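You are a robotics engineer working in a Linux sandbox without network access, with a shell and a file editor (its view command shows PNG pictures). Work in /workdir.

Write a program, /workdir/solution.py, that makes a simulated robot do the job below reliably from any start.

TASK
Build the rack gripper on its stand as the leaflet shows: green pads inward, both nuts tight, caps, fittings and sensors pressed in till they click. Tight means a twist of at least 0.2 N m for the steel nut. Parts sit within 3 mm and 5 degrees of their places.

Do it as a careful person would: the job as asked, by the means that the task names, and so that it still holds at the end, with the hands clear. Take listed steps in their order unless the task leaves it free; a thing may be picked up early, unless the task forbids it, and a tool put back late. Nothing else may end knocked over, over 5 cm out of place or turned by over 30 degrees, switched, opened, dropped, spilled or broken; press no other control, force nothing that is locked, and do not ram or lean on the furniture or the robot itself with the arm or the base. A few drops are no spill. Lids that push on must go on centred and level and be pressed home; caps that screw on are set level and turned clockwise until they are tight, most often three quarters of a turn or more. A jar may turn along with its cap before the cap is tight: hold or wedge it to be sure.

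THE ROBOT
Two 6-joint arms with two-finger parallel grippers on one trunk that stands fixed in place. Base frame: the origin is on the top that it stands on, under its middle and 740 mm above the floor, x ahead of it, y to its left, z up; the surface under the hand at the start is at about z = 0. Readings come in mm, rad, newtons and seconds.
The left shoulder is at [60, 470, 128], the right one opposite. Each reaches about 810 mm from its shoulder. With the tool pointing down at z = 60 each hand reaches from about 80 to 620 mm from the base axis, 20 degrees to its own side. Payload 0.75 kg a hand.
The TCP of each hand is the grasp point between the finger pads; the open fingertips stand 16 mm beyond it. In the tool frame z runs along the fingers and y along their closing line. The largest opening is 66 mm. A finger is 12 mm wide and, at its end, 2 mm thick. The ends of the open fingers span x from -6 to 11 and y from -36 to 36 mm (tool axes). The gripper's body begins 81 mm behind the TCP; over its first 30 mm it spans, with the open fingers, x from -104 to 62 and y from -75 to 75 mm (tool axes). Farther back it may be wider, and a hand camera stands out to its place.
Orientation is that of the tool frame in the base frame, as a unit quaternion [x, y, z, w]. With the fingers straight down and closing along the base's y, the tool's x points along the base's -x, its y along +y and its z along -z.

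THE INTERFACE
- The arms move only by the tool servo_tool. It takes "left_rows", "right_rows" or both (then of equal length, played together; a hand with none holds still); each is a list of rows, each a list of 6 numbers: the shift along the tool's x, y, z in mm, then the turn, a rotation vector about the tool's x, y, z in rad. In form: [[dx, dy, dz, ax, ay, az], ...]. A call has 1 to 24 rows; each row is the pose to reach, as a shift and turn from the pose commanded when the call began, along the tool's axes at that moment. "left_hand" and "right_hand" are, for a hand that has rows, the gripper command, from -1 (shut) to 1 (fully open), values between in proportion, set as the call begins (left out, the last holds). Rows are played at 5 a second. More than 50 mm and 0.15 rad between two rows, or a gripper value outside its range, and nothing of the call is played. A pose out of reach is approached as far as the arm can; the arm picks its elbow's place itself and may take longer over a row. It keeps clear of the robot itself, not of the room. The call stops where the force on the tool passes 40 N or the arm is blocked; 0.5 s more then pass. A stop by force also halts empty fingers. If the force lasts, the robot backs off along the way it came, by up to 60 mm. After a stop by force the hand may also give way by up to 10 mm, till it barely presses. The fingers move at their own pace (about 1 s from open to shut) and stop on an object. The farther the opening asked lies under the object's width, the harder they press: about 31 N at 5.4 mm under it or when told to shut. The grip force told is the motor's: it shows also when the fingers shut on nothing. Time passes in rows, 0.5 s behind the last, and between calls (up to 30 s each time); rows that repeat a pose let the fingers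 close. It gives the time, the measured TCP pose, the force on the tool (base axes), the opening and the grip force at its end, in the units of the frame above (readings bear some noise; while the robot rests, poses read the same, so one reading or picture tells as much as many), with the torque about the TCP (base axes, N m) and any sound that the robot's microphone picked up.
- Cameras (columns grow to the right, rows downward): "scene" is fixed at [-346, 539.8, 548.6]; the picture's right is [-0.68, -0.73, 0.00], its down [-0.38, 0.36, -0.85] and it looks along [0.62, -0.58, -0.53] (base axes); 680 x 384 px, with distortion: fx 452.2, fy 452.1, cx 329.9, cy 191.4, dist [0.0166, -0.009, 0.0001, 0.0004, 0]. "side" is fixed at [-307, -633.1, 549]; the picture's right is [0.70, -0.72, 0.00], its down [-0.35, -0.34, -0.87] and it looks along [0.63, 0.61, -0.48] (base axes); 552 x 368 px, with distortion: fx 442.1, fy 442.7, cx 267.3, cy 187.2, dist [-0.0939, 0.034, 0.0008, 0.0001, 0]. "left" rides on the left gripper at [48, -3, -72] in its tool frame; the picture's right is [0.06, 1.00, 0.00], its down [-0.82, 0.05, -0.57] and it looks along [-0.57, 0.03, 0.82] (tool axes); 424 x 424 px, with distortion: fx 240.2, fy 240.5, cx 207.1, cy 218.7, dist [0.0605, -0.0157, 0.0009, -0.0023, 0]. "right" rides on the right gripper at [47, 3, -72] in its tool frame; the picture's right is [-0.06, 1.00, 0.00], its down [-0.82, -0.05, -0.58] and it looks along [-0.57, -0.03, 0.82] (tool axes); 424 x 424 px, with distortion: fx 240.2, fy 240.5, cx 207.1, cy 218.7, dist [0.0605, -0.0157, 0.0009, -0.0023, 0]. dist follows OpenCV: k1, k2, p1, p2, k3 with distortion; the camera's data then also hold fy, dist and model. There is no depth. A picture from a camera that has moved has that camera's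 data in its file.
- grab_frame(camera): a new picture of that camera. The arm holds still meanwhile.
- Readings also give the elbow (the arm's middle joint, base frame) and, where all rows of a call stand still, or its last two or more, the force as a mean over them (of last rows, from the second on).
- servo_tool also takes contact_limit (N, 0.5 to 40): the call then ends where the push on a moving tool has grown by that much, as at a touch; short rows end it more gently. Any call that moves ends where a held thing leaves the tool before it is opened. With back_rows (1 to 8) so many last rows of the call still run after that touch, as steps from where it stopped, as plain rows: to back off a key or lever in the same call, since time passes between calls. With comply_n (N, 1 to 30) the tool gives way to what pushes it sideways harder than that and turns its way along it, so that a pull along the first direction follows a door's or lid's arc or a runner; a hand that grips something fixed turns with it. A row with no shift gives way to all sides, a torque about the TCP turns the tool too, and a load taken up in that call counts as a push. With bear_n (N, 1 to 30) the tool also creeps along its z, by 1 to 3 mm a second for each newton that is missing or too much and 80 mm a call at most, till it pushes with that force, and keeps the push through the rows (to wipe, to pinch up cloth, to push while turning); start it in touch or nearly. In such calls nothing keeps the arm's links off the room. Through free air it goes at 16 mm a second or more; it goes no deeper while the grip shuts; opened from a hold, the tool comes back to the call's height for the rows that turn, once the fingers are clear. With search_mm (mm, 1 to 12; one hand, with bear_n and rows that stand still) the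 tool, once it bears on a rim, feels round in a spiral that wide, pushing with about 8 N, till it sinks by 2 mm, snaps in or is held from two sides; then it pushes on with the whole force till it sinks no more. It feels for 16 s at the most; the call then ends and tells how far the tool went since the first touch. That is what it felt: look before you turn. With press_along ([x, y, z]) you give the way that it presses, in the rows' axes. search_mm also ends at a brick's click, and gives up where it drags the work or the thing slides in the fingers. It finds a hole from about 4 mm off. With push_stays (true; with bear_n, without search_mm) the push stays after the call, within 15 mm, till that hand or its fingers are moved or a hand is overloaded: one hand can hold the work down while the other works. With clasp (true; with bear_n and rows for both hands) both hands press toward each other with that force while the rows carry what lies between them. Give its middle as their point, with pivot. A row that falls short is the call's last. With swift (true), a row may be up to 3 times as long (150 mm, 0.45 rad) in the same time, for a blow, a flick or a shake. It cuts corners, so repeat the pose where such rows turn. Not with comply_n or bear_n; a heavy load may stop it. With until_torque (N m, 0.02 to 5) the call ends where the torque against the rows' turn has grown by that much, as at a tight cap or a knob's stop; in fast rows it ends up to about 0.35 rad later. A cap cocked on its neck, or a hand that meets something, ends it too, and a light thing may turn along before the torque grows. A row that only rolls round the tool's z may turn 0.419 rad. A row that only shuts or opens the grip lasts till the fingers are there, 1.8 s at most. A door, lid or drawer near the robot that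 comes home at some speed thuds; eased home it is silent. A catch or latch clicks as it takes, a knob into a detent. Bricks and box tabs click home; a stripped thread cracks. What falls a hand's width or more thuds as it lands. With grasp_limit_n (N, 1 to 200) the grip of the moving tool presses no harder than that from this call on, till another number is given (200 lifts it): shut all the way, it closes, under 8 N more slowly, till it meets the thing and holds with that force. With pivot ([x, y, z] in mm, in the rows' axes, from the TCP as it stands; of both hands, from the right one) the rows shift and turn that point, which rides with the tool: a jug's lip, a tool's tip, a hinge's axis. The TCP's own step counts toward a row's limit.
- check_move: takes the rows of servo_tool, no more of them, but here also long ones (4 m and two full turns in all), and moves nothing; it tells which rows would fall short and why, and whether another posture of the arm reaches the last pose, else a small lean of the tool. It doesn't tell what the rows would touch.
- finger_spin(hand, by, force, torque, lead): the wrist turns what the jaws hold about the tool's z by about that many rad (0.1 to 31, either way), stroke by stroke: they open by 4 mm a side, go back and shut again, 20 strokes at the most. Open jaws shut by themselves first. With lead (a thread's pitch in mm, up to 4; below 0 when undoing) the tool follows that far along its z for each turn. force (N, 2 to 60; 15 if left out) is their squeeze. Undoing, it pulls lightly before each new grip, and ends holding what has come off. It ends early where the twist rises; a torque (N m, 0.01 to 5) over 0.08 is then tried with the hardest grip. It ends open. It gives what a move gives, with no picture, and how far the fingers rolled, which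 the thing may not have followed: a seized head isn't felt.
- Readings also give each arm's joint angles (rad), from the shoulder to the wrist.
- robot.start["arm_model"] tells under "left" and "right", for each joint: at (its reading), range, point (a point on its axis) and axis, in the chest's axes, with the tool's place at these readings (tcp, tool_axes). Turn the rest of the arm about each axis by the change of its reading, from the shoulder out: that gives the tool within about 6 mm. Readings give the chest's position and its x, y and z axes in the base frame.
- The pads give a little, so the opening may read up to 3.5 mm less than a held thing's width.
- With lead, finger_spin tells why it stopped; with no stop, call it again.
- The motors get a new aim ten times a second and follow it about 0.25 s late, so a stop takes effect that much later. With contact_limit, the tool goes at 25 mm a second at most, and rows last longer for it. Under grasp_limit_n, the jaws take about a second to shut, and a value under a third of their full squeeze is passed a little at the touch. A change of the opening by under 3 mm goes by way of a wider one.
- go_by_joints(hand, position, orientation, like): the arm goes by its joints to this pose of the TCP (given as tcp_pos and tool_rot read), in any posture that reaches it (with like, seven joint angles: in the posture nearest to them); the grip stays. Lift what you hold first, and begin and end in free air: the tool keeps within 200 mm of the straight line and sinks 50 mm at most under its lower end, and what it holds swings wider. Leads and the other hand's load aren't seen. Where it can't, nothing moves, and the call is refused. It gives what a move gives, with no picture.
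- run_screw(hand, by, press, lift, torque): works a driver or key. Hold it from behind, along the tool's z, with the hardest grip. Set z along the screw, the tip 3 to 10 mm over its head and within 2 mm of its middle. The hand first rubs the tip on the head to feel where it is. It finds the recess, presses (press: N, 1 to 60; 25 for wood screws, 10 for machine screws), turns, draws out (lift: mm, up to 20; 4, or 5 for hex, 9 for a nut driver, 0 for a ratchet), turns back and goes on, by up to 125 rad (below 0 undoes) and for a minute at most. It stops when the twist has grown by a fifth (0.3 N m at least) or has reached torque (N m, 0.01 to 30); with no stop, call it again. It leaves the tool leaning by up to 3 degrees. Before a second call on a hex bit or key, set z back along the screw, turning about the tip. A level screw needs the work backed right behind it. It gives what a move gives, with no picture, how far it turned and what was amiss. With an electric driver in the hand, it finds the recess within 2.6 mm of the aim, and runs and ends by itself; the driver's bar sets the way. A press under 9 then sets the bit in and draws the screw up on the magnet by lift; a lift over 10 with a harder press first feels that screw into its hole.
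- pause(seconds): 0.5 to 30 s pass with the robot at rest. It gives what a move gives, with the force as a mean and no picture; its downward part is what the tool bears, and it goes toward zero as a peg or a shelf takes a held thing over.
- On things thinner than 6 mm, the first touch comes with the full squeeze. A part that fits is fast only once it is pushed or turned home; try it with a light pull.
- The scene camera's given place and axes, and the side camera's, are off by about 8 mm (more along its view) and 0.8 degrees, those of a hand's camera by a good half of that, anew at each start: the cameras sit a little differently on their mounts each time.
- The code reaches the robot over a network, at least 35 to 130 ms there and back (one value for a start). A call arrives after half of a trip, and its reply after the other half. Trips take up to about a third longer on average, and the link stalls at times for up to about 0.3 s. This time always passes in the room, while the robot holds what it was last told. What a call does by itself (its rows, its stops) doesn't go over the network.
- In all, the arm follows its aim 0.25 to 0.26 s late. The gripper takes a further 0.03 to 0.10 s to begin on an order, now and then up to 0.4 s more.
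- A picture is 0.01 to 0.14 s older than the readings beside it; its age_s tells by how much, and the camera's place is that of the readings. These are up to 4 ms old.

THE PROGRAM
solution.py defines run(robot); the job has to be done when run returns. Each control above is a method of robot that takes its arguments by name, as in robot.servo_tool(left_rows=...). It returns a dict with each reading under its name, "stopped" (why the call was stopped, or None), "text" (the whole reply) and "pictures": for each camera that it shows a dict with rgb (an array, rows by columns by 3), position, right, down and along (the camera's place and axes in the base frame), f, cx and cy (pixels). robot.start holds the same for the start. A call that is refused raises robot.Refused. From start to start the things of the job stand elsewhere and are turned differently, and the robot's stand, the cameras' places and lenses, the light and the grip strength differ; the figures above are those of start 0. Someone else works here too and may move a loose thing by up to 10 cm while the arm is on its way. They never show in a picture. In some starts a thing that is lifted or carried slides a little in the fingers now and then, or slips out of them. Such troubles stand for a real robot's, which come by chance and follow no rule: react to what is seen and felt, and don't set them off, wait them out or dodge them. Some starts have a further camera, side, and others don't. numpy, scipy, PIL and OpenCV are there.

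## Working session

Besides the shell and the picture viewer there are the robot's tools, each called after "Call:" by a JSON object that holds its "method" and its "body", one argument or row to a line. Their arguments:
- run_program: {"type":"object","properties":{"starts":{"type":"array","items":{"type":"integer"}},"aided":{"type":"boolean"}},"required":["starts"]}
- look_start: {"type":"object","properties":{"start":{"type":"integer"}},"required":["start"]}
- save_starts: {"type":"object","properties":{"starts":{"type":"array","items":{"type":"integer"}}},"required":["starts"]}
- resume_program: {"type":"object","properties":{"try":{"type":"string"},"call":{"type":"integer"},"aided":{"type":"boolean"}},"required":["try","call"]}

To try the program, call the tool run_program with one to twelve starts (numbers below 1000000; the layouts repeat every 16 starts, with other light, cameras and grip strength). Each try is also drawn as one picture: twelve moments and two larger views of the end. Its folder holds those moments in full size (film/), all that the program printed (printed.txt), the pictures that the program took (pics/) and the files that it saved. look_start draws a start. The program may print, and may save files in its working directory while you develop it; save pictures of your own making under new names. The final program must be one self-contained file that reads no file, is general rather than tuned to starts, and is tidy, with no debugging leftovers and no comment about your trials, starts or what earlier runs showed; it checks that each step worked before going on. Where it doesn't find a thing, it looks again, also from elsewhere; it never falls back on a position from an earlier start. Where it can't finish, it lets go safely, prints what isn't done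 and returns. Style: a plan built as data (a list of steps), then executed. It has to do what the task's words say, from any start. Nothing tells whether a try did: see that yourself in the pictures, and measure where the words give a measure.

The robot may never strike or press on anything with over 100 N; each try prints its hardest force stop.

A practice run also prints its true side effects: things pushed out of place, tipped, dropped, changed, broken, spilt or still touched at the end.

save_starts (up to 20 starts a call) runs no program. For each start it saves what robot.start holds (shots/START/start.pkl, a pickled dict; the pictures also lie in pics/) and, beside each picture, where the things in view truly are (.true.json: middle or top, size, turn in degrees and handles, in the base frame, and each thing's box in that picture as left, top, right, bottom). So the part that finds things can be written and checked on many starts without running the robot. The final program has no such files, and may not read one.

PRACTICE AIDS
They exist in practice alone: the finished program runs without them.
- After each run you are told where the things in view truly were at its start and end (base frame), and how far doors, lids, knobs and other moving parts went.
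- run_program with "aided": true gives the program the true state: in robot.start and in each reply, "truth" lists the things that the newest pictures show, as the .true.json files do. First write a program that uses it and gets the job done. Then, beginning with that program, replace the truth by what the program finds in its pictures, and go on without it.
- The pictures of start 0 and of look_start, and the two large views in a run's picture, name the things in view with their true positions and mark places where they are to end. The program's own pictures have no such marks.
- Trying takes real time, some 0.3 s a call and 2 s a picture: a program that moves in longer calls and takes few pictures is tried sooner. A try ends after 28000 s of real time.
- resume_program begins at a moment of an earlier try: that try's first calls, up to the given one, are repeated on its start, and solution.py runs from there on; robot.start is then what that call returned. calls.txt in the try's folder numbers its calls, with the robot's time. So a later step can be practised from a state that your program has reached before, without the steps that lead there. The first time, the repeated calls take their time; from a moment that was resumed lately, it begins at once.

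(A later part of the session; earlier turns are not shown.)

```bash
cd /workdir/dev; cat room.py bench.py grasp.py
```

```text
# ---------------------------------------------------------------- room for the hands

MAST_FOOT = Shape([rod(106, 0, 52), rod(80, 52, 115)], step=50)
MAST = Shape([rod(44, 0, 480)], step=50)
ARM_FOOT = Shape([rod(226, 0, 22), rod(125, 22, 85), rod(100, 85, 190), box(-205, -60, -55, 55, 0, 65)], step=50)
LEAFLET = Shape([box(0, 3, -210, 210, 0, 297)], step=12)
HOLDER = Shape([slab(136, 32, 0, 18)], step=4)


class Hull:
    """A body given by the filled cells of a grid."""

    def __init__(self, filled, corner, cell):
        self.corner, self.cell = np.array(corner, float), np.array(cell, float)
        self.low, self.high = self.corner, self.corner + self.cell * filled.shape
        self.gaps = np.float32(distance_transform_edt(~filled, cell)) if filled.any() else np.full(filled.shape, np.inf)

    def gap(self, points):
        cells = np.round((points - self.corner) / self.cell)
        within = cells.clip(0, np.array(self.gaps.shape) - 1)
        return self.gaps[tuple(within.astype(int).T)] + np.linalg.norm((cells - within) * self.cell, axis=1)


def skin(low, high, step):
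    """Points on the faces of a box."""
    axes = [np.linspace(a, b, int(np.ceil((b - a) / step)) + 1) for a, b in zip(low, high)]
    points = np.stack(np.meshgrid(*axes), -1).reshape(-1, 3)
    return points[((points == low) | (points == high)).any(1)]


def finger_skin():
    levels = np.array([[16.3, -2, 10, 2.2], [10, -5, 11, 4.5], [-2, -8, 14, 9.5], [-40, -21, 24, 19], [-52, -25, 29, 19], [-81, -25, 29, 19]])
    rings = []
    for z in np.r_[16.3:-10:-3.5, -14:-82:-7]:
        x0, x1, thick = (np.interp(-z, -levels[:, 0], levels[:, k]) for k in (1, 2, 3))
        inner = np.interp(-z, (-16, 50), (0, 5.5))
        rings.append(skin((x0, inner, z), (x1, max(thick, inner), z), 5 if z > -10 else 10))
    return np.concatenate(rings)


FINGER_SKIN = finger_skin()
PALM_SKIN = np.concatenate([skin((-25, -75, -112), (25, 75, -72), 13), skin((-104, -28, -135), (-25, 28, -84), 14),
                            skin((30, -15, -100), (62, 15, -62), 11), skin((-36, -36, -235), (36, 36, -112), 24)])


def hand_skin(opening):
    return np.concatenate(both_fingers(FINGER_SKIN, opening) + [PALM_SKIN])


def clearance(points, bodies, enough=30.0):
    """The least distance of the points from the bodies, each a shape and its frame."""
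    for shape, frame in bodies:
        local = carry(inverse(frame), points)
        near = local[((local > shape.low - enough) & (local < shape.high + enough)).all(1)]
        if len(near):
            enough = min(enough, shape.gap(near).min())
    return enough


def swept(points, height):
    return np.concatenate([points + (0, 0, z) for z in np.linspace(0, height, int(height // 16) + 2)])


# ---------------------------------------------------------------- the bench

def about_pads(held, covariance):
    """A covariance given at the finger pads, as that of a part held in this frame."""
    moves = adjoint(inverse(held) @ pose(PAD))
    return moves @ covariance @ moves.T


def on_table(frame, covariance):
    """A covariance given along the table's axes, as that of a part that rests in this frame."""
    moves = adjoint(pose(rotation=frame[:3, :3].T))
    return moves @ covariance @ moves.T


class Bench:
    """What is known of the table: the arms, the stand, the parts and whatever is in the way."""

    def __init__(self, robot):
        self.robot, self.sounds = robot, []
        self.arms = [Arm(robot, side, self.sounds) for side in ("left", "right")]
        self.tracker = Tracker(self.arms)
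        self.finger_views = {arm: 0 for arm in self.arms}
        self.loose, self.lost, self.built, self.done = [], [], {}, []
        self.clutter = Hull(np.zeros((1, 1, 1), bool), (0, 0, 0), (1, 1, 1))
        self.trunk = [(MAST_FOOT, pose()), (MAST, pose((5, 0, 110), about("y", -19.8)))]
        self.trunk += [(ARM_FOOT, upright(*arm.shoulder[:2])) for arm in self.arms]
        self.fixtures = list(self.trunk)

    def resting(self):
        return [thing for thing in self.loose + list(self.built.values()) if thing.carrier is None]

    def bodies(self, without=None):
        return self.fixtures + [(thing.kind.shape, thing.frame) for thing in self.resting() if thing is not without]

    def set_stand(self, frame):
        self.built["stand"] = Thing(STAND)
        self.tracker.put(self.built["stand"], frame, spread((40, 40, 0.2), (0.05, 0.05, 6)))
        self.fixtures += [(LEAFLET, frame @ upright(0, -175, 0, -90) @ pose(rotation=about("y", 30))), (HOLDER, frame @ upright(-205, -55))]

    def add(self, kind, frame):
        """Starts to track a loose part that was found near a frame."""
        self.loose.append(Thing(kind))
        self.tracker.put(self.loose[-1], frame, on_table(frame, spread((5, 5, 0.2), (0.05, 0.05, 5))))
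        return self.loose[-1]

    def lose(self, part, place):
        """Notes that a part has to be looked for around a place."""
        self.loose.remove(part)
        self.lost.append((part.kind, place))

    def shoot(self, arm):
        shot = Shot(arm, arm.picture())
        self.tracker.moved(arm)
        if arm.load is None and self.finger_views[arm] < 4:
            self.finger_views[arm] += self.tracker.learn_mount(shot)
        return shot

    def screens(self, shot, thing):
        """The bodies that may hide a thing in a picture, with their frames in the camera."""
        back, held = inverse(shot.camera), shot.arm.load
        place = thing.frame if thing.carrier is None else shot.arm.tool(shot.joints) @ thing.frame
        near = [(other.kind.shape, back @ other.frame, -0.3) for other in self.resting()
                if other is not thing and norm(other.frame[:2, 3] - place[:2, 3]) < 170]
        return near + ([(held.kind.shape, inverse(shot.arm.mount) @ held.frame, 1.0)] if held not in (None, thing) else [])

    def find(self, shot, thing, slack=0.0):
        seen, _, covariance = self.tracker.expect(shot, thing)
        return shot.locate(thing.kind.shape, seen, covariance + slack, self.screens(shot, thing), thing.kind.coarse)

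    def sight(self, shot, thing, least=0.42, slack=None):
        """Matches a thing where it is expected, or within some slack of that, and learns from it if it is there."""
        match = self.find(shot, thing)
        if slack is not None and match.score < 0.7:
            wider = self.find(shot, thing, slack)
            if wider.score > max(match.score + 0.1, least):
                self.tracker.loosen(thing, slack)
                match = wider
        if match.score < least or match.count < 25:
            return False
        self.tracker.learn(shot, thing, match)
        return True

    def sight_guides(self, shot, more=None):
        """Matches the large bodies of the work, which tell where the hand is."""
        guides = [self.built[name] for name in ("stand", "housing") if name in self.built]
        return sum(self.sight(shot, thing) for thing in guides + [more] * (more not in guides + [None]))

    def sight_load(self, shot):
        """Matches the part in the hand, which may have slid or swivelled in the fingers."""
        arm, part = shot.arm, shot.arm.load
        self.tracker.loosen(part, about_pads(part.frame, spread((0.1, 0.05, 0.15), (0.05, 0.15, 0.05))))
        score = self.find(shot, part).score
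        if score < 0.4:
            swivels = [pose(PAD, about("y", angle)) @ pose(-PAD) @ part.frame for angle in range(-84, 85, 12)]
            match = max((shot.locate(part.kind.shape, inverse(arm.mount) @ held, about_pads(held, spread((3, 0.4, 3), (0.5, 5, 0.5))),
                                     (), part.kind.coarse) for held in swivels), key=lambda match: match.score * match.count ** 0.5)
            say('   swivel', score, match.score, match.count, difference(pose(PAD), arm.mount @ match.frame @ inverse(part.frame) @ pose(PAD)) * (1, 1, 1, 57, 57, 57))
            if match.score > max(score + 0.15, 0.42):
                held = arm.mount @ match.frame
                self.tracker.put(part, held, about_pads(held, spread((1, 0.3, 1), (0.5, 3, 0.5))), carrier=arm)
        slack = spread((1.5, 0.3, 4), (1, 4, 1)) if part.kind.repeats else spread((0.5, 0.1, 4), 0.5)
        return self.sight(shot, part, 0.24, about_pads(part.frame, slack))

    def routes(self, arm, goal):
        """Ways up, across and down to a tool frame, as legs: the lowest that keep clear of everything, then the others."""
        start, goal, bodies = arm.tool(), arm.drawn_in(goal), self.bodies() + [(self.clutter, pose())]
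        points, tight = hand_skin(arm.opening)[::2], []
        if arm.load:
            points = np.r_[points, carry(arm.load.frame, arm.load.kind.coarse.points)]
        for lift in (0, 25, 50, 80, 120, 160, 200):
            for detour in (False, True):
                level = max(start[2, 3], goal[2, 3]) + lift
                corners = [arm.solve(arm.drawn_in(raised(frame, level - frame[2, 3]))) for frame in (start, goal)]
                if detour:
                    middle = arm.tool(np.mean(corners, 0))
                    middle[:2, 3] += 0.4 * ((250, 0.6 * arm.shoulder[1]) - middle[:2, 3])
                    corners.insert(1, arm.solve(arm.drawn_in(raised(middle, level - middle[2, 3]))))
                path = np.concatenate([np.linspace(a, b, int(np.abs(a - b).max() / 0.05) + 2) for a, b in zip(corners, corners[1:])])
                cloud = np.concatenate([carry(arm.tool(q), points) for q in path])
                room = min(clearance(cloud, bodies, 35), cloud[:, 2].min() - 60)
                legs = [(arm.line(start, arm.tool(corners[0])), 30), (corners[1:], 30 if arm.load else 46),
                        (arm.line(arm.tool(corners[-1]), goal), 30)]
                if room > 28:
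                    yield legs
                else:
                    tight.append((-room, legs))
        yield from (legs for _, legs in sorted(tight, key=first))

    def route(self, arm, goal, beyond=()):
        """The first route that the robot allows, with some joint angles beyond its end, or None."""
        arm.anchor()
        return next((legs for legs in islice(self.routes(arm, goal), 4)
                     if arm.allows([q for corners, _ in legs for q in corners] + list(beyond))), None)

    def permits(self, arm, goal, target):
        self.make_way(arm)
        return self.route(arm, goal, arm.line(goal, target)) is not None

    def room_to_open(self, arm, part):
        """The widest opening with which the hand can let go of a part and rise."""
        for spare in (30, 22, 14):
            fingers = carry(arm.tool(), np.concatenate(both_fingers(FINGER_SKIN, arm.grip.opening(spare))))
            if clearance(swept(fingers + (0, 0, 2), 40), self.bodies(part), 4) > 3.5:
                return arm.grip.opening(spare)
        return arm.grip.opening(8)

    def make_way(self, arm):
        for other in self.arms:
            if other is not arm and not other.parked:
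                self.park(other)

    def travel(self, arm, goal, opening=None):
        self.make_way(arm)
        self.move(arm, goal, opening)

    def move(self, arm, goal, opening=None):
        legs = self.route(arm, goal) or next(self.routes(arm, goal))
        arm.parked = False
        if not arm.follow(legs, opening):
            raise Trouble(f"the {arm.side} arm was stopped on its way")

    def park(self, arm):
        outward = np.sign(arm.shoulder[1])
        self.move(arm, pose((250, 400 * outward, 270), tool_down(-20 * outward)))
        arm.parked = True


# ---------------------------------------------------------------- choosing a grasp

MOUNTING_LEANS = {NUT: (0,), CAP: (0, 20, -20, 25, -25), SENSOR: (0, 10, -10, 20, -20, 30, -30)}
USUAL_LEANS = (0, 10, -10, 20, -20)
ANY_LEANS = (*range(-140, 141, 10), -135, -45, 45, 135)
RELAY_COST = {SENSOR: 7, FITTING: 4, FINGER: 3}


@cache
def finger_skins(*openings):
    return np.concatenate([side for opening in openings for side in both_fingers(FINGER_SKIN, opening)])


def grasp_frame(kind, grip, yaw, lean):
    """The tool's frame in that of a part; a leaning tool grips higher, so that its tips come no lower."""
    rise = 5 * (np.cos(np.radians(lean)) - 1) + 7 * abs(np.sin(np.radians(lean)))
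    pad = PAD * (0, 1, 1) if kind is NUT else PAD
    return pose(grip.pinch + (0, 0, rise), tool_down(grip.yaw + yaw, lean)) @ pose(-pad)


@cache
def grasps(kind, mounting):
    """The grips and tool frames with which a part can be mounted, or only be carried."""
    grips = kind.grips[:1] if mounting else kind.grips
    leans = MOUNTING_LEANS.get(kind, USUAL_LEANS) if mounting else ANY_LEANS
    yaws = (0, 180) if kind.repeats == 1 and not (mounting and kind is FINGER) else (0,)
    return [(grip, frame) for grip in grips for yaw in yaws for lean in leans for frame in [grasp_frame(kind, grip, yaw, lean)]
            if kind.shape.gap(carry(frame, PALM_SKIN)).min() > 7 and kind.shape.gap(carry(frame, finger_skins(grip.width + 3))).min() > 0.4]


def turned(frame, kind):
    """The frames that look the same as this one for a kind of part."""
    return [frame @ upright(0, 0, 0, yaw) for yaw in np.arange(0, 360, 360 / (kind.repeats or 24))]


def tips_height(tool):
    return carry(tool, [(-2, 0, 16.3), (10, 0, 16.3)])[:, 2].min()


def strain(arm, tool, rise):
    """A cost of the arm's posture at a tool frame and so many mm above it; infinite if it cannot work there."""
    if tool[2, 2] > -0.42 or abs(tool[2, 1]) > 0.15 or not (arm.reaches(tool) and arm.reaches(raised(tool, rise))):
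        return np.inf
    q, lean = arm.solve(raised(tool, rise)), 180 - tilt_of(tool)
    return (lean / 17) ** 2 + 12 * max(0.95 - q[2], 0) + 4 * max(abs(q[5]) - 2.5, 0) + 4 * max(0.6 - q[4], 0)


class Transfer:
    """A way to carry a part: the arm, its grip, its tool in the part's frame, and the frames of the part at both ends."""

    def __init__(self, cost, arm, part, grip, grasp, turn_at_start, end):
        self.cost, self.arm, self.part, self.grip, self.grasp = cost, arm, part, grip, grasp
        self.turn_at_start, self.end = turn_at_start, end

    def over_part(self, height):
        return raised(self.part.frame @ self.turn_at_start @ self.grasp, height)

    def lookout(self):
        return self.over_part(40) @ pose((0, 0, -40))


class Handling:
    """Works out how a part can be handled among everything else."""

    def __init__(self, bench, part):
        self.bench, self.part, self.kind, self.bodies = bench, part, part.kind, bench.bodies(part)

    def crowding(self, arm, tool, rise, grip, spare):
        """A cost of what is near the hand, open or shut, at a tool frame and above it; infinite if it has no room."""
        fingers = finger_skins(grip.width - 1, grip.opening(spare))
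        tips, cloud = carry(tool, fingers[fingers[:, 2] > 0]), carry(tool, np.r_[fingers[fingers[:, 2] <= 0], PALM_SKIN])
        if tips[:, 2].min() < -2.5 or cloud[:, 2].min() < 5 or clearance(cloud, self.bodies, 2) < 2:
            return np.inf
        low, cloud = cloud[:, 2].min(), swept(cloud, rise + 35)
        at_tips, at_hand = clearance(swept(tips, rise), self.bodies, 8), clearance(cloud, self.bodies, min(low, 16))
        if at_tips < 0.8 or at_hand < 2:
            return np.inf
        eye, pad = carry(raised(tool, 10), arm.mount[:3, 3]), carry(tool, [PAD, PAD / 3])
        hidden = any(shape.hides(carry(inverse(frame), pad), carry(inverse(frame), eye), 4).any()
                     for shape, frame in self.bodies if shape is FINGER.shape)
        shunned = clearance(cloud, self.bench.trunk + [(self.bench.clutter, pose())], 22)
        return 4 * hidden + 2 / at_tips + 12 / at_hand + 0.3 * (22 - shunned)

    def cheapest(self, arm, options, rise, grip, spare):
        """The cost and the best of some options, each a cost of its own, a tool frame and a frame of the part."""
        best = (np.inf, None, None)
        for cost, tool, frame in sorted(((cost + strain(arm, tool, rise), tool, frame) for cost, tool, frame in options), key=first):
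            if cost + 1 >= best[0] - 1e-6:
                break
            best = min(best, (cost + self.crowding(arm, tool, rise, grip, spare), tool, frame), key=first)
        return best

    def ends(self, frames):
        return [(cost, same) for cost, frame in frames for same in turned(frame, self.kind)]

    def transfers(self, ends, rise, mounting, origin=None):
        """The ways to carry the part to one of these frames, each given with a cost; the best way comes first."""
        origin, ways = self.part.frame if origin is None else origin, []
        starts, ends = turned(origin, self.kind), self.ends(ends)
        for arm in self.bench.arms:
            for grip, grasp in grasps(self.kind, mounting):
                lifts = [max(1 - tips_height(start @ grasp), 0) for start in starts]
                options = [(0, raised(start @ grasp, lift), start) for start, lift in zip(starts, lifts) if lift < 3.5]
                cost, tool, start = self.cheapest(arm, options, 15, grip, 16)
                if cost < np.inf:
                    held = inverse(start) @ tool
                    more, _, end = self.cheapest(arm, [(more, end @ held, end) for more, end in ends], rise, grip, 8)
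                    ways.append(Transfer(cost + more + 0.2 * arm.parked, arm, self.part, grip, held, inverse(origin) @ start, end))
        return sorted((way for way in ways if way.cost < np.inf), key=lambda way: way.cost)

    def spots(self, rest, count=6):
        """Frames on the table between the arms at which the part has room in a rest, the best first."""
        bodies = self.bodies + [(self.bench.clutter, pose())]
        size = np.linalg.norm(carry(rest, self.kind.shape.points)[:, :2], axis=1).max()
        spots = [(x, y) for x in range(110, 480, 20) for y in range(-200, 201, 20)]
        rooms = [clearance(np.array([[x, y, z] for z in (5, 30, 60, 90)]), bodies, size + 55) - size for x, y in spots]
        merits = [room - 0.3 * max(max(np.hypot(*(spot - arm.shoulder[:2])) for arm in self.bench.arms) - 530, 0)
                  for spot, room in zip(spots, rooms)]
        chosen = []
        for index in np.argsort(merits)[::-1]:
            if rooms[index] > 14 and len(chosen) < count and all(norm(np.subtract(spots[index], spot)) > 45 for spot in chosen):
                chosen.append(spots[index])
        repeats = self.kind.repeats if tilt_of(rest) < 1 or tilt_of(rest) > 179 else 1
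        return [(0, upright(x, y, 0, yaw) @ rest) for x, y in chosen for yaw in (range(0, 360 // repeats, 45) if repeats else (0,))]

    def stops(self, spots, ends, rise, mounting):
        """Those of some spots from which the part can be carried on to one of these ends, each with the cost of that."""
        stops = [(way.cost + RELAY_COST.get(self.kind, 2), spot) for _, spot in spots for way in self.transfers(ends, rise, mounting, spot)[:1]]
        return sorted(stops, key=first)[:12]

    def relays(self, ends, rise):
        """The ways to stand the part on a spot from which it can be mounted, or else to lay it ready for being stood up."""
        stops = self.stops(self.spots(pose()), ends, rise, True)
        ways, tilt = self.transfers(stops, 15, False), tilt_of(self.part.frame)
        if tilt > 45:
            lying = self.kind.rests[1] if tilt > 150 else self.kind.on_table(self.part.frame[:3, :3])
            if not any(way.cost < stops[0][0] + 24 for way in ways):
                ways += self.transfers(self.stops(self.spots(lying, 3), stops[:3], 15, False), 15, False)
        return ways


def first_permitted(bench, ways):
    """The best of some ways that the robot's own body does not bar."""
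    for way in sorted(ways, key=lambda way: way.cost)[:30]:
        if bench.permits(way.arm, way.lookout(), way.over_part(0)):
            return way
    return None
```

```bash
cd /workdir/dev; cat seek.py survey.py
```

```text
# ---------------------------------------------------------------- seeking parts by their colours

CELL = 2.0
TABLE_AREA = (-110, 770, -590, 530)
TABLE_TINT = np.array([-0.11, 0.09])
COLOURS = {STAND: "plain", HOUSING: "grey", PLATE: "orange", COVER: "black", SENSOR: "yellow", PINION: "yellow",
           CAP: "red", FITTING: "blue", JAW: "plain", NUT: "grey", FINGER: "grey"}


def ramp(value, start, end):
    return np.clip((value - start) / (end - start), 0, 1)


class Glance:
    """Which pixels of a picture show the table and which the colours of the parts."""

    def __init__(self, shot):
        self.arm, self.joints, self.focus, self.centre, self.free = shot.arm, shot.joints, shot.focus, shot.centre, shot.free
        logs = np.log(np.maximum(shot.rgb, 0) + 6)
        tints = np.dstack([logs[..., 0] - logs[..., 1], logs[..., 2] - logs[..., 1], logs.mean(2)])
        bluest = tints[shot.free & (np.abs(tints[..., :2] - TABLE_TINT).max(2) < 0.3) & (tints[..., 2] > 3.7)]
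        blueness = bluest[:, 1] - bluest[:, 0]
        table = np.median(bluest[blueness > np.percentile(blueness, 90) - 0.09], 0) if len(bluest) else np.zeros(3)
        red, blue, bright = np.moveaxis(tints - table, 2, 0)
        neutral = ramp(red - blue, 0.06, 0.12) * ramp(red - blue, 0.5, 0.35)
        other = np.maximum(ramp(np.hypot(red, blue), 0.05, 0.09), ramp(bright, -0.7, -0.95))
        self.colours = {name: np.uint8(255 * share) for name, share in {
            "table": 1 - other,
            "other": other,
            "plain": neutral,
            "grey": neutral * ramp(bright, -1.05, -0.8),
            "black": ramp(bright, -0.55, -0.8) * ramp(np.abs(red - blue), 0.6, 0.45),
            "orange": ramp(red, 0.4, 0.55) * ramp(blue, -0.35, -0.55),
            "red": ramp(red, 0.4, 0.7) * ramp(blue + 0.3 * red, -0.15, 0),
            "yellow": ramp(blue, -0.25, -0.45) * ramp(red, 0.65, 0.5) * ramp(red, -0.05, 0.05),
            "blue": ramp(blue - red, 0.15, 0.4)}.items()}

    @property
    def camera(self):
        return self.arm.tool(self.joints) @ self.arm.mount


class Map:
    """The colours that some pictures show on level planes over the table."""

    def __init__(self, glances):
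        self.glances, self.corner, self.layers = glances, np.array(TABLE_AREA[::2], float), {}
        self.size = (int((TABLE_AREA[1] - TABLE_AREA[0]) / CELL), int((TABLE_AREA[3] - TABLE_AREA[2]) / CELL))
        self.x, self.y = np.meshgrid(*(np.float32(low + CELL * np.arange(count)) for low, count in zip(self.corner, self.size)))

    def layer(self, colour, height):
        """The share of the pictures that show a colour at a height, the near and steep ones counting most."""
        if (colour, height) not in self.layers:
            total, weights = np.zeros((2,) + self.x.shape, np.float32)
            for glance in self.glances:
                camera = np.float32(glance.camera)
                plane = inverse(camera) @ pose((*self.corner, height)) @ np.diag([CELL, CELL, 1, 1])
                lens = np.array([[glance.focus[0], 0, glance.centre[0]], [0, glance.focus[1], glance.centre[1]], [0, 0, 1]])
                share, free = (cv2.warpPerspective(picture, lens @ plane[:3, [0, 1, 3]], self.size, flags=cv2.INTER_LINEAR | cv2.WARP_INVERSE_MAP)
                               for picture in (glance.colours[colour], np.uint8(glance.free)))
                dx, dy, dz = self.x - camera[0, 3], self.y - camera[1, 3], height - camera[2, 3]
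                ahead = dx * camera[0, 2] + dy * camera[1, 2] + dz * camera[2, 2] > 0
                weight = free * ahead * (300 * dz / (dx ** 2 + dy ** 2 + dz ** 2 + 100 ** 2)) ** 2
                total, weights = total + weight * share / 255, weights + weight
            self.layers[colour, height] = total / (weights + 0.02)
        return self.layers[colour, height]

    def vacant(self, bodies, margin):
        """The cells that lie clear of these bodies."""
        taken = np.zeros(self.x.shape, np.uint8)
        for shape, frame in bodies:
            for outline in shape.footprints():
                cv2.fillConvexPoly(taken, np.int32(np.round((carry(frame, outline)[:, :2] - self.corner) / CELL)), 1)
        return cv2.distanceTransform(1 - taken, cv2.DIST_L2, 3) > margin / CELL

    def likeness(self, kind, cells, yaw, floor=None):
        """How well a part suits the pictures if it is gripped over these cells, turned by a yaw, and stands on a flat part or not."""
        result, lift = 1.0, round(floor.height) if floor else 0
        for patches in LOOKS[kind]:
            score = 0
            for colour, height, points, weight in patches:
                layer = self.layer(colour, height + lift)
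                if floor and colour == "table":
                    layer = layer + self.layer(COLOURS[floor], height + lift)
                steps = np.round((points - kind.pinch[:2]) @ about("z", yaw)[:2, :2].T / CELL).astype(int) @ (1, self.size[0])
                score = score + weight * layer.take(cells[:, None] + steps, mode="clip").mean(1)
            result = result * np.minimum(score, 1)
        return result

    def suits(self, part):
        column, row = np.round((carry(part.frame, part.kind.pinch)[:2] - self.corner) / CELL).astype(int)
        return self.likeness(part.kind, np.array([row * self.size[0] + column]), yaw_of(part.frame))[0]

    def seek(self, kind, wanted, floor=None):
        """The frames at which a part of a kind may stand in the wanted cells, each with its score, the best first."""
        height, lift = LOOKS[kind][0][0][1], round(floor.height) if floor else 0
        wanted = wanted & (cv2.blur(self.layer(COLOURS[kind], height + lift), (9, 9)) > 0.15)
        if not floor:
            wanted &= cv2.blur(self.layer("table", height), (int(1.5 * kind.shape.high[1]) + 15,) * 2) > 0.15
        if kind.repeats:
            wanted[1::2] = wanted[:, 1::2] = False
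        cells, yaws = np.flatnonzero(wanted), np.arange(0, 360 / kind.repeats, 6) if kind.repeats else [0]
        scores = np.array([self.likeness(kind, cells, yaw, floor) for yaw in yaws])
        best, places, found = scores.max(0), np.c_[self.x.take(cells), self.y.take(cells)], []
        while len(found) < 4 and best.max(initial=0) > 0.25:
            at = best.argmax()
            frame = upright(*places[at], lift, yaws[scores[:, at].argmax()]) @ pose(-kind.pinch * (1, 1, 0))
            found.append((float(best[at]), frame))
            best[kind.shape.gap(carry(inverse(frame), np.c_[places, np.full(len(places), lift + 2)])) < 12] = 0
        return found

    def clutter(self, bodies):
        """Whatever else stands on the table beyond the robot's own place: the room through which no picture shows the table."""
        filled, levels = self.vacant(bodies, 22) & (self.x > 150), []
        for height in range(0, 150, 10):
            filled = filled & (self.layer("other", height) > 0.8)
            filled = cv2.morphologyEx(np.uint8(filled), cv2.MORPH_OPEN, np.ones((5, 5), np.uint8)) > 0
            levels.append(filled[::3, ::3].T)
            del self.layers["other", height]
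        return Hull(np.dstack(levels), (*self.corner, 0), (3 * CELL, 3 * CELL, 10))


def thinned(points, count):
    return points[np.random.default_rng(0).permutation(len(points))[:count]]


def look_of(kind):
    """A part's top faces in its colour and the table around it, as groups of patches that all have to be seen."""
    shape, colour = kind.shape, COLOURS[kind]
    points = np.mgrid[shape.low[0] - 14:shape.high[0] + 14, shape.low[1] - 14:shape.high[1] + 14].reshape(2, -1).T
    levels = np.unique(np.r_[shape.boxes[:, 5], shape.rods[:, 4]])
    gaps = np.array([shape.gap(np.c_[points, np.full(len(points), level - 0.01)]) for level in levels])
    tops, away = np.max((gaps == 0) * levels[:, None], 0), gaps.min(0)
    levels = [level for level in levels if (tops == level).sum() > 0.12 * (tops > 0).sum()] if kind.repeats else levels[-1:]
    return [[(colour, round(level), thinned(points[tops == level], 80), 1 / len(levels)) for level in levels],
            [("table", round(levels[0]), thinned(points[(away > 3) & (away < 11)], 120), 1.1)]]


def disc(x, y, radius):
    points = np.mgrid[-radius:radius + 1, -radius:radius + 1].reshape(2, -1).T
    return thinned(points[np.linalg.norm(points, axis=1) <= radius], 50) + (x, y)


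LOOKS = {kind: look_of(kind) for kind in COLOURS}
LOOKS[HOUSING].append([("yellow", 13, disc(70 * k, 42, 12), 2.5) for k in BOTH])


# ---------------------------------------------------------------- surveying the table

KIT = {HOUSING: 1, PLATE: 1, COVER: 1, SENSOR: 2, PINION: 1, CAP: 2, FITTING: 2, JAW: 2, NUT: 2, FINGER: 2}
LOOKOUT_HEIGHT = 280
LOOKOUTS = {"left": ((240, 80, -10, 0), (400, 150, -20, 10), (370, 260, -35, 0), (390, 440, -5, 0), (250, 400, -20, 0),
                     (300, 290, -175, -10), (230, 225, -105, 0), (110, 160, -135, 0), (90, 270, -85, 0), (170, 70, -60, 0)),
            "right": ((210, -70, 70, 0), (390, -150, 30, 10), (460, -260, 10, 15), (505, -430, 5, 15), (385, -525, -10, 0),
                      (425, -370, -75, 0), (360, -330, 25, 0), (370, -250, 185, -10), (225, -230, -5, 0), (260, -450, 5, 0),
                      (220, -320, 180, -10), (110, -280, 75, 0), (110, -160, 135, 0))}
FOUND = spread((5, 5, 0.2), (0.05, 0.05, 5))


def look_from(bench, arm, frame):
    """Takes a picture from a tool frame, calibrates the arm by the work if it shows, and keeps its colours."""
    bench.travel(arm, frame, FULL_OPENING)
    shot = bench.shoot(arm)
    bench.sight_guides(shot)
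    return Glance(shot)


def look_at(bench, arm, point, height, turns):
    """Takes pictures of a point on the table from some sides, given as turns off the arm's own direction."""
    ahead = np.degrees(np.arctan2(*(point[:2] - arm.shoulder[:2])[::-1]))
    glances = []
    for off in turns:
        frame = arm.drawn_in(upright(*point[:2], height, ahead + off) @ pose((-0.1 * height, 0, 0), DOWN))
        if arm.reaches(frame, 0.3) and clearance(carry(frame, hand_skin(FULL_OPENING)), bench.bodies(), 30) == 30:
            glances.append(look_from(bench, arm, frame))
    return glances


def lookouts(arm):
    return [pose((x, y, LOOKOUT_HEIGHT), tool_down(yaw, lean)) for x, y, yaw, lean in LOOKOUTS[arm.side]]


def find_stand(bench):
    """Looks around until the stand shows, then calibrates both arms by it."""
    for arm in bench.arms:
        for frame in lookouts(arm):
            bench.travel(arm, frame, FULL_OPENING)
            shot = bench.shoot(arm)
            for _, place in Map([Glance(shot)]).seek(STAND, True)[:2]:
                match = shot.locate(STAND.shape, inverse(shot.camera) @ place, spread(12, 3))
                place = shot.camera @ match.frame
                say('stand', match.score, match.count, place[:3, 3], yaw_of(place))
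                if match.score > 0.45 and match.count > 300:
                    bench.set_stand(upright(*place[:2, 3], 0, 90 + wrap(yaw_of(place) - 90, 180)))
                    return bench.sight_guides(shot)
    raise Trouble("the stand was not found")


def survey(bench):
    """Looks over the whole table with both hands and finds all loose parts afresh."""
    glances = []
    for arm in bench.arms:
        glances += look_at(bench, arm, bench.built["stand"].frame[:3, 3], 260, (50 * np.sign(arm.shoulder[1]), -70 * np.sign(arm.shoulder[1])))
        glances += look_at(bench, arm, bench.built["stand"].frame[:3, 3], 200, (-130, 0, 130))
        glances += [look_from(bench, arm, frame) for frame in lookouts(arm)]
    bench.glances = glances
    chart, bench.loose = Map(glances), []
    for kind, count in KIT.items():
        for score, frame in candidates(bench, chart, kind)[:count - sum(thing.kind is kind for thing in bench.built.values())]:
            say('found', kind.name, round(score, 2), frame[:3, 3], yaw_of(frame))
            bench.loose.append(Thing(kind))
            bench.tracker.put(bench.loose[-1], frame, FOUND)
    bench.clutter = chart.clutter(bench.bodies())


def candidates(bench, chart, kind, without=None):
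    """Where a part may stand that is not known yet: on the table or, if it is small, on a flat part."""
    found = chart.seek(kind, chart.vacant(bench.bodies(without), 6))
    for flat in bench.loose:
        if flat.kind in (PLATE, COVER) and not kind.repeats:
            found += chart.seek(kind, ~chart.vacant([(flat.kind.shape, flat.frame)], 1), flat.kind)
    return sorted(found, key=lambda candidate: -candidate[0])


def find_again(bench, arm, part):
    """Looks around the place where a part was, then over the whole table."""
    chart = Map(look_at(bench, arm, part.frame[:3, 3], 270, (-100, -35, 35, 100)))
    for score, frame in candidates(bench, chart, part.kind, part):
        say('again', part.kind.name, round(score, 2), frame[:3, 3], yaw_of(frame))
        if score > 0.5 and norm(frame[:3, 3] - part.frame[:3, 3]) < 150:
            return bench.tracker.put(part, frame, FOUND)
    survey(bench)
```

```bash
cd /workdir/dev; cat work.py plan.py
```

```text
# ---------------------------------------------------------------- picking and placing

ROLL_RANGE = 2.85
LYING = spread((1.0, 1.0, 0.2), (0.05, 0.05, 1.0))
SEATED = spread((0.5, 0.5, 0.3), (0.3, 0.3, 0.6))
RIGID = spread(0.2, 0.3)
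FINGER_SEAT = upright(45, 0, 21.5)
CAP_SEAT = upright(-8.5, 0, 10)


class Lost(Trouble):
    """A part is not where it was thought to be."""

    def __init__(self, arm, part):
        super().__init__(f"the {part.kind.name} is not where it was")
        self.arm, self.part = arm, part


def downward(arm):
    return (-arm.tool()[2, :3]).tolist()


def over_part(way, height):
    return raised(way.part.frame @ way.turn_at_start @ way.grasp, height)


def hover(bench, way, witness, doubt):
    """Brings the open hand over a part and looks at a witness of its place: the part itself, or one fixed on it."""
    arm = way.arm
    bench.travel(arm, over_part(way, 80), opening_for(way.part.kind, 16))
    shot = bench.shoot(arm)
    bench.sight_guides(shot)
    bench.tracker.loosen(witness, doubt)
    if not bench.sight(shot, witness, 0.35):
        raise Lost(arm, witness)
    if witness in bench.loose: say('   likeness', witness.kind.name, Map([Glance(shot)]).suits(witness))
    for other in bench.loose:
        if other is not way.part and norm(other.frame[:2, 3] - way.part.frame[:2, 3]) < 90:
            bench.sight(shot, other, 0.5)


def take_hold(bench, way, witness):
    """Comes down on a part from over it and shuts the fingers on it."""
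    arm, part, kind = way.arm, way.part, way.part.kind
    for height in (kind.rim + 10, kind.rim + 3):
        arm.step(over_part(way, height))
    if not bench.sight(bench.shoot(arm), witness, 0.35):
        raise Lost(arm, part)
    for height in (kind.rim - 2, kind.rim / 2, 2, 0):
        arm.step(over_part(way, height))
    say('pick miss', arm.settle(over_part(way, 0), within=(1.5, 1.3, 1.5), tries=3))
    if not bench.sight(bench.shoot(arm), witness, 0.25):
        raise Lost(arm, part)
    held = inverse(arm.tool()) @ part.frame @ way.turn_at_start
    arm.shut()
    if not kind.fits(arm.opening):
        arm.release(opening_for(kind, 16))
        raise Lost(arm, part)
    return held


def pick(bench, way):
    arm, part = way.arm, way.part
    hover(bench, way, part, LYING)
    slip = difference(pose(PAD), take_hold(bench, way, part) @ way.grasp @ pose(PAD))
    held = nudge(pose(PAD), slip * (1, 0, 1, 0, 1, 0)) @ pose(-PAD) @ inverse(way.grasp)
    bench.tracker.put(part, held, about_pads(held, spread((0.6, 0.3, 0.8), (0.6, 1.0, 0.6))), carrier=arm)
    arm.load = part
    arm.step(raised(arm.tool(), 30), stride=8)
    bench.sight_load(bench.shoot(arm))


class Placing:
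    """Brings the part in a hand onto a seat that is given from a base."""

    def __init__(self, bench, arm, base, seat):
        self.bench, self.arm, self.part, self.base, self.seat = bench, arm, arm.load, base, seat

    def goal(self, height):
        return raised(self.base.frame @ self.seat if self.base else self.seat, height) @ inverse(self.part.frame)

    def point(self):
        return carry(self.part.frame, self.part.kind.pinch * (1, 1, 0))

    def height(self):
        return (carry(self.arm.tool(), self.point()) - carry(self.goal(0), self.point()))[2]

    def look(self):
        shot = self.bench.shoot(self.arm)
        if not self.part.kind.fits(self.arm.opening):
            raise Trouble(f"the {self.part.kind.name} slipped out of the hand")
        self.bench.sight_load(shot)
        if self.base and self.base.kind in (JAW, FINGER):
            self.bench.tracker.loosen(self.base, spread((1, 0.3, 0.1), (0.1, 0.3, 0.3)))
        self.bench.sight_guides(shot, self.base)

    def align(self, height):
        """Comes down to a height over the seat in steps, which keeps the joints sliding one way, and looks in between."""
        self.bench.travel(self.arm, self.goal(height + 32))
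        for attempt in range(4):
            for heights in ((18, 12), (8, 5, 2.5, 0)):
                self.look()
                for above in heights:
                    self.arm.step(self.goal(height + above), self.point())
            miss = self.arm.miss(self.goal(height), self.point())
            say('align miss', miss)
            if (miss < (1.0 + 0.3 * attempt, 4.0, 1.5)).all():
                break
            self.arm.step(self.goal(height + 28), self.point())

    def push(self, force, rows=3, **options):
        self.arm.play([self.arm.aim] * rows, bear_n=force, press_along=downward(self.arm), **options)
        say('push at', round(self.height(), 1), self.arm.miss(self.goal(0), self.point()))

    def lower(self, floor=-1.5):
        """Comes down in short steps until the part stops."""
        stalls = 0
        while stalls < 2 and self.height() > floor + 1:
            before = self.height()
            self.arm.step(self.goal(max(before - 3, floor)), self.point())
            stalls = stalls + 1 if before - self.height() < 0.8 else 0
        say('lowered to', round(self.height(), 1), self.arm.miss(self.goal(0), self.point()))

    def astray(self):
        across, _, turned_off = self.arm.miss(self.goal(0), self.point())
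        return across > 4.5 or turned_off > 4.5

    def insert(self, entry, depth, floor=-1.5, force=12):
        """Lowers the part and feels for the way in until it is less than some mm over its seat."""
        for _ in range(4):
            self.align(entry + 2)
            self.lower(floor)
            for _ in range(3):
                if self.height() < depth or self.astray():
                    break
                self.push(force, search_mm=3)
            if self.height() < depth and not self.astray():
                return
            self.arm.rise(entry + 15 - self.height())
        raise Trouble(f"the {self.part.kind.name} did not go in")

    def let_go(self, doubt=SEATED, height=0.0):
        arm, part = self.arm, self.part
        arm.release(self.bench.room_to_open(arm, part))
        arm.load = None
        self.bench.tracker.put(part, raised(self.seat, height), doubt, base=self.base)
        arm.rise(max(part.kind.height + 15, 50))


def set_down(bench, arm, frame):
    placing = Placing(bench, arm, None, frame)
    bench.travel(arm, placing.goal(35))
    placing.look()
    for height in (20, 12, 6):
        arm.step(placing.goal(height), placing.point())
    placing.lower(-3)
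    placing.let_go(spread((2, 2, 0.2), (0.05, 0.05, 2)))
    say('   set down'); bench.sight(bench.shoot(arm), placing.part); truth(bench, placing.part, True)


def put_aside(bench, part):
    ways = [way for spot in free_spots(bench, part)[:4] for way in transfers(bench, part, turned(spot, part.kind), 15, STEEP_LEANS)]
    if not ways:
        raise Trouble(f"no way was found to move the {part.kind.name} aside")
    way = min(ways, key=lambda way: way.cost)
    pick(bench, way)
    set_down(bench, way.arm, way.end)


def neighbours(bench, part, within):
    """The smaller loose parts that stand on a part or this near to it, the nearest first."""
    gaps = {other: clearance(carry(other.frame, other.kind.shape.points), [(part.kind.shape, part.frame)], within)
            for other in bench.loose if other is not part and other.kind.width <= part.kind.width}
    return sorted((other for other, gap in gaps.items() if gap < within), key=gaps.get)


def fetch(bench, step):
    """Picks up a part for a step, by way of a spot between the arms if need be; what is in its way is put aside first."""
    base, leans = bench.built[step.base], (0,) if step.kind is NUT else LEANS
    parts = [part for part in bench.loose if part.kind is step.kind]
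    if not parts:
        raise Trouble(f"no {step.kind.name} was found")
    for _ in range(5):
        ends = turned(base.frame @ step.seat, step.kind)
        ways = [way for part in parts for way in transfers(bench, part, ends, step.entry + 8, leans)]
        relays = [] if any(way.cost < 7 for way in ways) else [relay(bench, part, ends, step.entry + 8, leans) for part in parts]
        way = min(ways + [way for way in relays if way], key=lambda way: way.cost, default=None)
        in_the_way = neighbours(bench, way.part, 9) if way else neighbours(bench, parts[0], 60)
        if in_the_way:
            put_aside(bench, in_the_way[0])
            continue
        if way is None:
            break
        direct = way in ways
        say('way', direct, way.arm.side, way.cost, 'lean', tilt_of(way.grasp @ pose(rotation=DOWN)), 'yaw', yaw_of(way.end @ way.grasp @ pose(rotation=DOWN)), way.part.frame[:3, 3], way.end[:3, 3])
        seat = inverse(base.frame) @ way.end
        pick(bench, way)
        if direct:
            return Placing(bench, way.arm, base, seat)
        set_down(bench, way.arm, way.end)
    raise Trouble(f"no way was found to carry the {step.kind.name}")


def centre(bench, step):
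    """Slides a jaw along its runner to its place, if it is not there."""
    jaw, base = bench.built[step.name], bench.built[step.base]
    finger, cap = (bench.built.get(step.name.replace("jaw", name)) for name in ("finger", "cap"))
    for _ in range(5):
        way = min(transfers(bench, jaw, [jaw.frame], 15, LEANS), key=lambda way: way.cost, default=None)
        if way is None:
            break
        hover(bench, way, finger or jaw, spread((2.5, 0.3, 0.1), (0.1, 0.1, 0.5)))
        if finger:
            bench.tracker.put(jaw, inverse(FINGER_SEAT), RIGID, base=finger)
            bench.tracker.put(cap, CAP_SEAT, RIGID, base=finger)
        arm, off = way.arm, carry(inverse(base.frame @ step.seat), jaw.frame[:3, 3])[0]
        say('jaw off', off, way.arm.side, way.cost); truth(bench, step)
        if abs(off) < 1.4:
            return
        held = take_hold(bench, way, finger or jaw)
        for _ in range(5):
            seat = base.frame @ step.seat
            off = carry(inverse(seat), (arm.tool() @ held)[:3, 3])[0]
            say('  off', off)
            if abs(off) < 0.7:
                break
            arm.step(pose(-off * seat[:3, 0]) @ arm.tool())
        arm.release(bench.room_to_open(arm, jaw))
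        bench.tracker.put(jaw, step.seat @ pose((off, 0, 0)), SEATED, base=base)
        if finger:
            bench.tracker.put(finger, FINGER_SEAT, RIGID, base=jaw)
        arm.rise(80)
    raise Trouble(f"the {step.name} did not slide to its place")


def finish(bench, step, placing, doubt=SEATED, height=0.0):
    placing.let_go(doubt, height)
    bench.loose.remove(placing.part)
    bench.built[step.name] = placing.part
    say('   check'); shot = bench.shoot(placing.arm)
    bench.sight_guides(shot)
    bench.sight(shot, placing.part, slack=spread((2, 2, 3), (3, 3, 3)))
    say('   CHECK', difference(placing.base.frame @ placing.seat, placing.part.frame) * (1, 1, 1, 57, 57, 57))


def mount(bench, step):
    placing = fetch(bench, step)
    placing.insert(step.entry, 3.2 if step.kind is COVER else 4.5, force=8 if step.kind is FINGER else 12)
    finish(bench, step, placing)


def press_in(bench, step):
    placing = fetch(bench, step)
    arm = placing.arm
    bench.sounds.clear()
    for _ in range(3):
        placing.align(step.entry + 2)
        placing.push(22, search_mm=3)
        if not bench.sounds and placing.height() < step.entry - 2 and not placing.astray():
            placing.push(28, rows=10)
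        if bench.sounds:
            finish(bench, step, placing)
            return press_home(bench, step, placing)
        arm.rise(step.entry + 15 - placing.height())
    raise Trouble(f"the {step.kind.name} did not click")


def press_home(bench, step, placing):
    """Presses on a part with the shut fingertips for as long as its catch has let go again."""
    arm, part = placing.arm, placing.part
    for force in (22, 26, 30, None):
        if bench.sounds[-1] != "pop":
            return
        if force is None:
            raise Trouble(f"the {step.kind.name} did not stay clicked")
        opening, tips = arm.opening, np.array([4.5, 0, 16])
        goal = lambda height: pose(carry(part.frame, (0, 0, part.kind.height + height)), arm.tool()[:3, :3]) @ pose(-tips)
        arm.step(goal(25), tips)
        arm.shut()
        for height in (16, 10, 6, 4):
            arm.step(goal(height), tips)
        arm.play([arm.aim] * 12, bear_n=force, press_along=downward(arm))
        arm.rise(40)
        arm.release(opening)


def screw_on(bench, step):
    placing = fetch(bench, step)
    placing.insert(step.entry, 7.7, 6.0, 6)
    finish(bench, step, placing, spread((0.5, 0.5, 2), 0.5), 6.0)
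    tighten(bench, step, placing.arm)


def tighten(bench, step, arm):
    """Turns a nut stroke by stroke until it resists, then slowly up to its torque."""
    nut, base, axis = bench.built[step.name], bench.built[step.base], PAD * (0, 0, 1)
    goal = lambda height: pose(carry(base.frame @ step.seat, (0, 0, height)), tool_down(yaw_of(arm.tool() @ pose(rotation=DOWN)))) @ pose(-axis)
    resists = False
    for _ in range(16):
        arm.roll(-ROLL_RANGE, opening=opening_for(NUT, 11))
        shot = bench.shoot(arm)
        bench.sight(shot, base)
        bench.tracker.loosen(nut, spread((0.1, 0.1, 1.5), 0.1))
        bench.sight(shot, nut)
        gap = carry(inverse(base.frame @ step.seat), nut.frame[:3, 3])[2]
        say('nut gap', gap)
        for height in (30, 22, 16, 12):
            arm.step(goal(max(gap, 0) + height), axis)
        say(arm.settle(goal(max(gap, 0) + 11), axis, (1.5, 2.0, 2.0), 3))
        arm.shut()
        if resists:
            stopped = not arm.roll(arm.aim[5] + 1.0, 0.045, until_torque=0.3)
        else:
            stopped = not arm.roll(ROLL_RANGE, until_torque=0.15)
        say('   M', arm.torque, 'q5', arm.joints[5], 'axis', carry(arm.tool(), axis))
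        arm.release(opening_for(NUT, 7))
        arm.rise(30)
        if stopped and resists:
            return
        resists = stopped
    raise Trouble("the nut did not get tight")


# ---------------------------------------------------------------- the plan

class Step:
    """An action on a part whose seat is given from a base and which starts to enter that seat so many mm above it."""

    def __init__(self, action, name, kind, base, seat, entry=0.0):
        self.action, self.name, self.kind, self.base, self.seat, self.entry = action, name, kind, base, seat, entry

    def __str__(self):
        return f"{self.action.__name__.replace('_', ' ')} the {self.name}"


def both(action, kind, base, seat, entry=0.0):
    return [Step(action, f"{end} {kind.name}", kind, base.format(end), seat(k), entry) for end, k in (("left", -1), ("right", 1))]


def jaw_seat(k):
    return upright(23.5 * k, 0, 8, 90 - 90 * k)


PLAN = [Step(mount, "wrist plate", PLATE, "stand", upright(0, 0, 34), 46),
        Step(mount, "housing", HOUSING, "stand", upright(0, 0, 44, 180), 36),
        Step(mount, "pinion", PINION, "housing", upright(0, 0, 8), 8),
        *both(mount, JAW, "housing", jaw_seat, 10),
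        *both(centre, JAW, "housing", jaw_seat),
        Step(mount, "cover", COVER, "stand", upright(0, 0, 62), 18),
        *both(screw_on, NUT, "stand", lambda k: upright(-28 * k, 0, 70), 10),
        *both(mount, FINGER, "{} jaw", lambda k: FINGER_SEAT, 19.5),
        *both(press_in, CAP, "{} finger", lambda k: CAP_SEAT, 9.5),
        *both(centre, JAW, "housing", jaw_seat),
        *both(press_in, FITTING, "housing", lambda k: upright(70 * k, -42, 4), 8.5),
        *both(press_in, SENSOR, "housing", lambda k: upright(70 * k, 42, 2), 11)]


def empty_hands(bench):
    """Sets down whatever a hand still holds; tells whether there was such a thing."""
    for arm in bench.arms:
        part = arm.load
        if part and part.kind.fits(arm.opening):
            held = inverse(part.frame)
            ends = [end for spot in free_spots(bench, part) for end in turned(spot, part.kind)]
            end = min(ends, key=lambda end: awkwardness(arm, end @ held, 15, opening_for(part.kind, 8), bench.bodies(), bench.clutter))
            set_down(bench, arm, end)
            return True
        if part:
            bench.loose.remove(part)
            arm.load = None
    return False


def attempt(bench, step):
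    """Carries out a step, and after a trouble looks for the part again and repeats the step."""
    surveys = 0
    for tries_left in range(4, -1, -1):
        try:
            return step.action(bench, step)
        except Trouble as trouble:
            say('TROUBLE', trouble); truth(bench, step, True); bench.glances = None; checkpoint(bench, 'trouble')
            if not tries_left or surveys:
                raise
            if isinstance(trouble, Lost) and trouble.part in bench.loose:
                find_again(bench, trouble.arm, trouble.part)
            elif not empty_hands(bench) and step.name not in bench.built:
                survey(bench); surveys += 1


def run(robot):
    robot = Counted(robot)
    bench = restore(robot, RESUME) if RESUME else Bench(robot)
    if not RESUME:
        find_stand(bench); survey(bench); bench.done = 0; checkpoint(bench, 'survey'); del bench.glances
    for step in PLAN[bench.done:UPTO]:
        say('#####', step)
        try: attempt(bench, step)
        except Trouble as t:
            print('FAILED', step, t); empty_hands(bench)
            if step.action not in (press_in, centre): break
        bench.done += 1; truth(bench, step); bench.glances = None; checkpoint(bench, str(step))
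    for arm in bench.arms: bench.park(arm)
```

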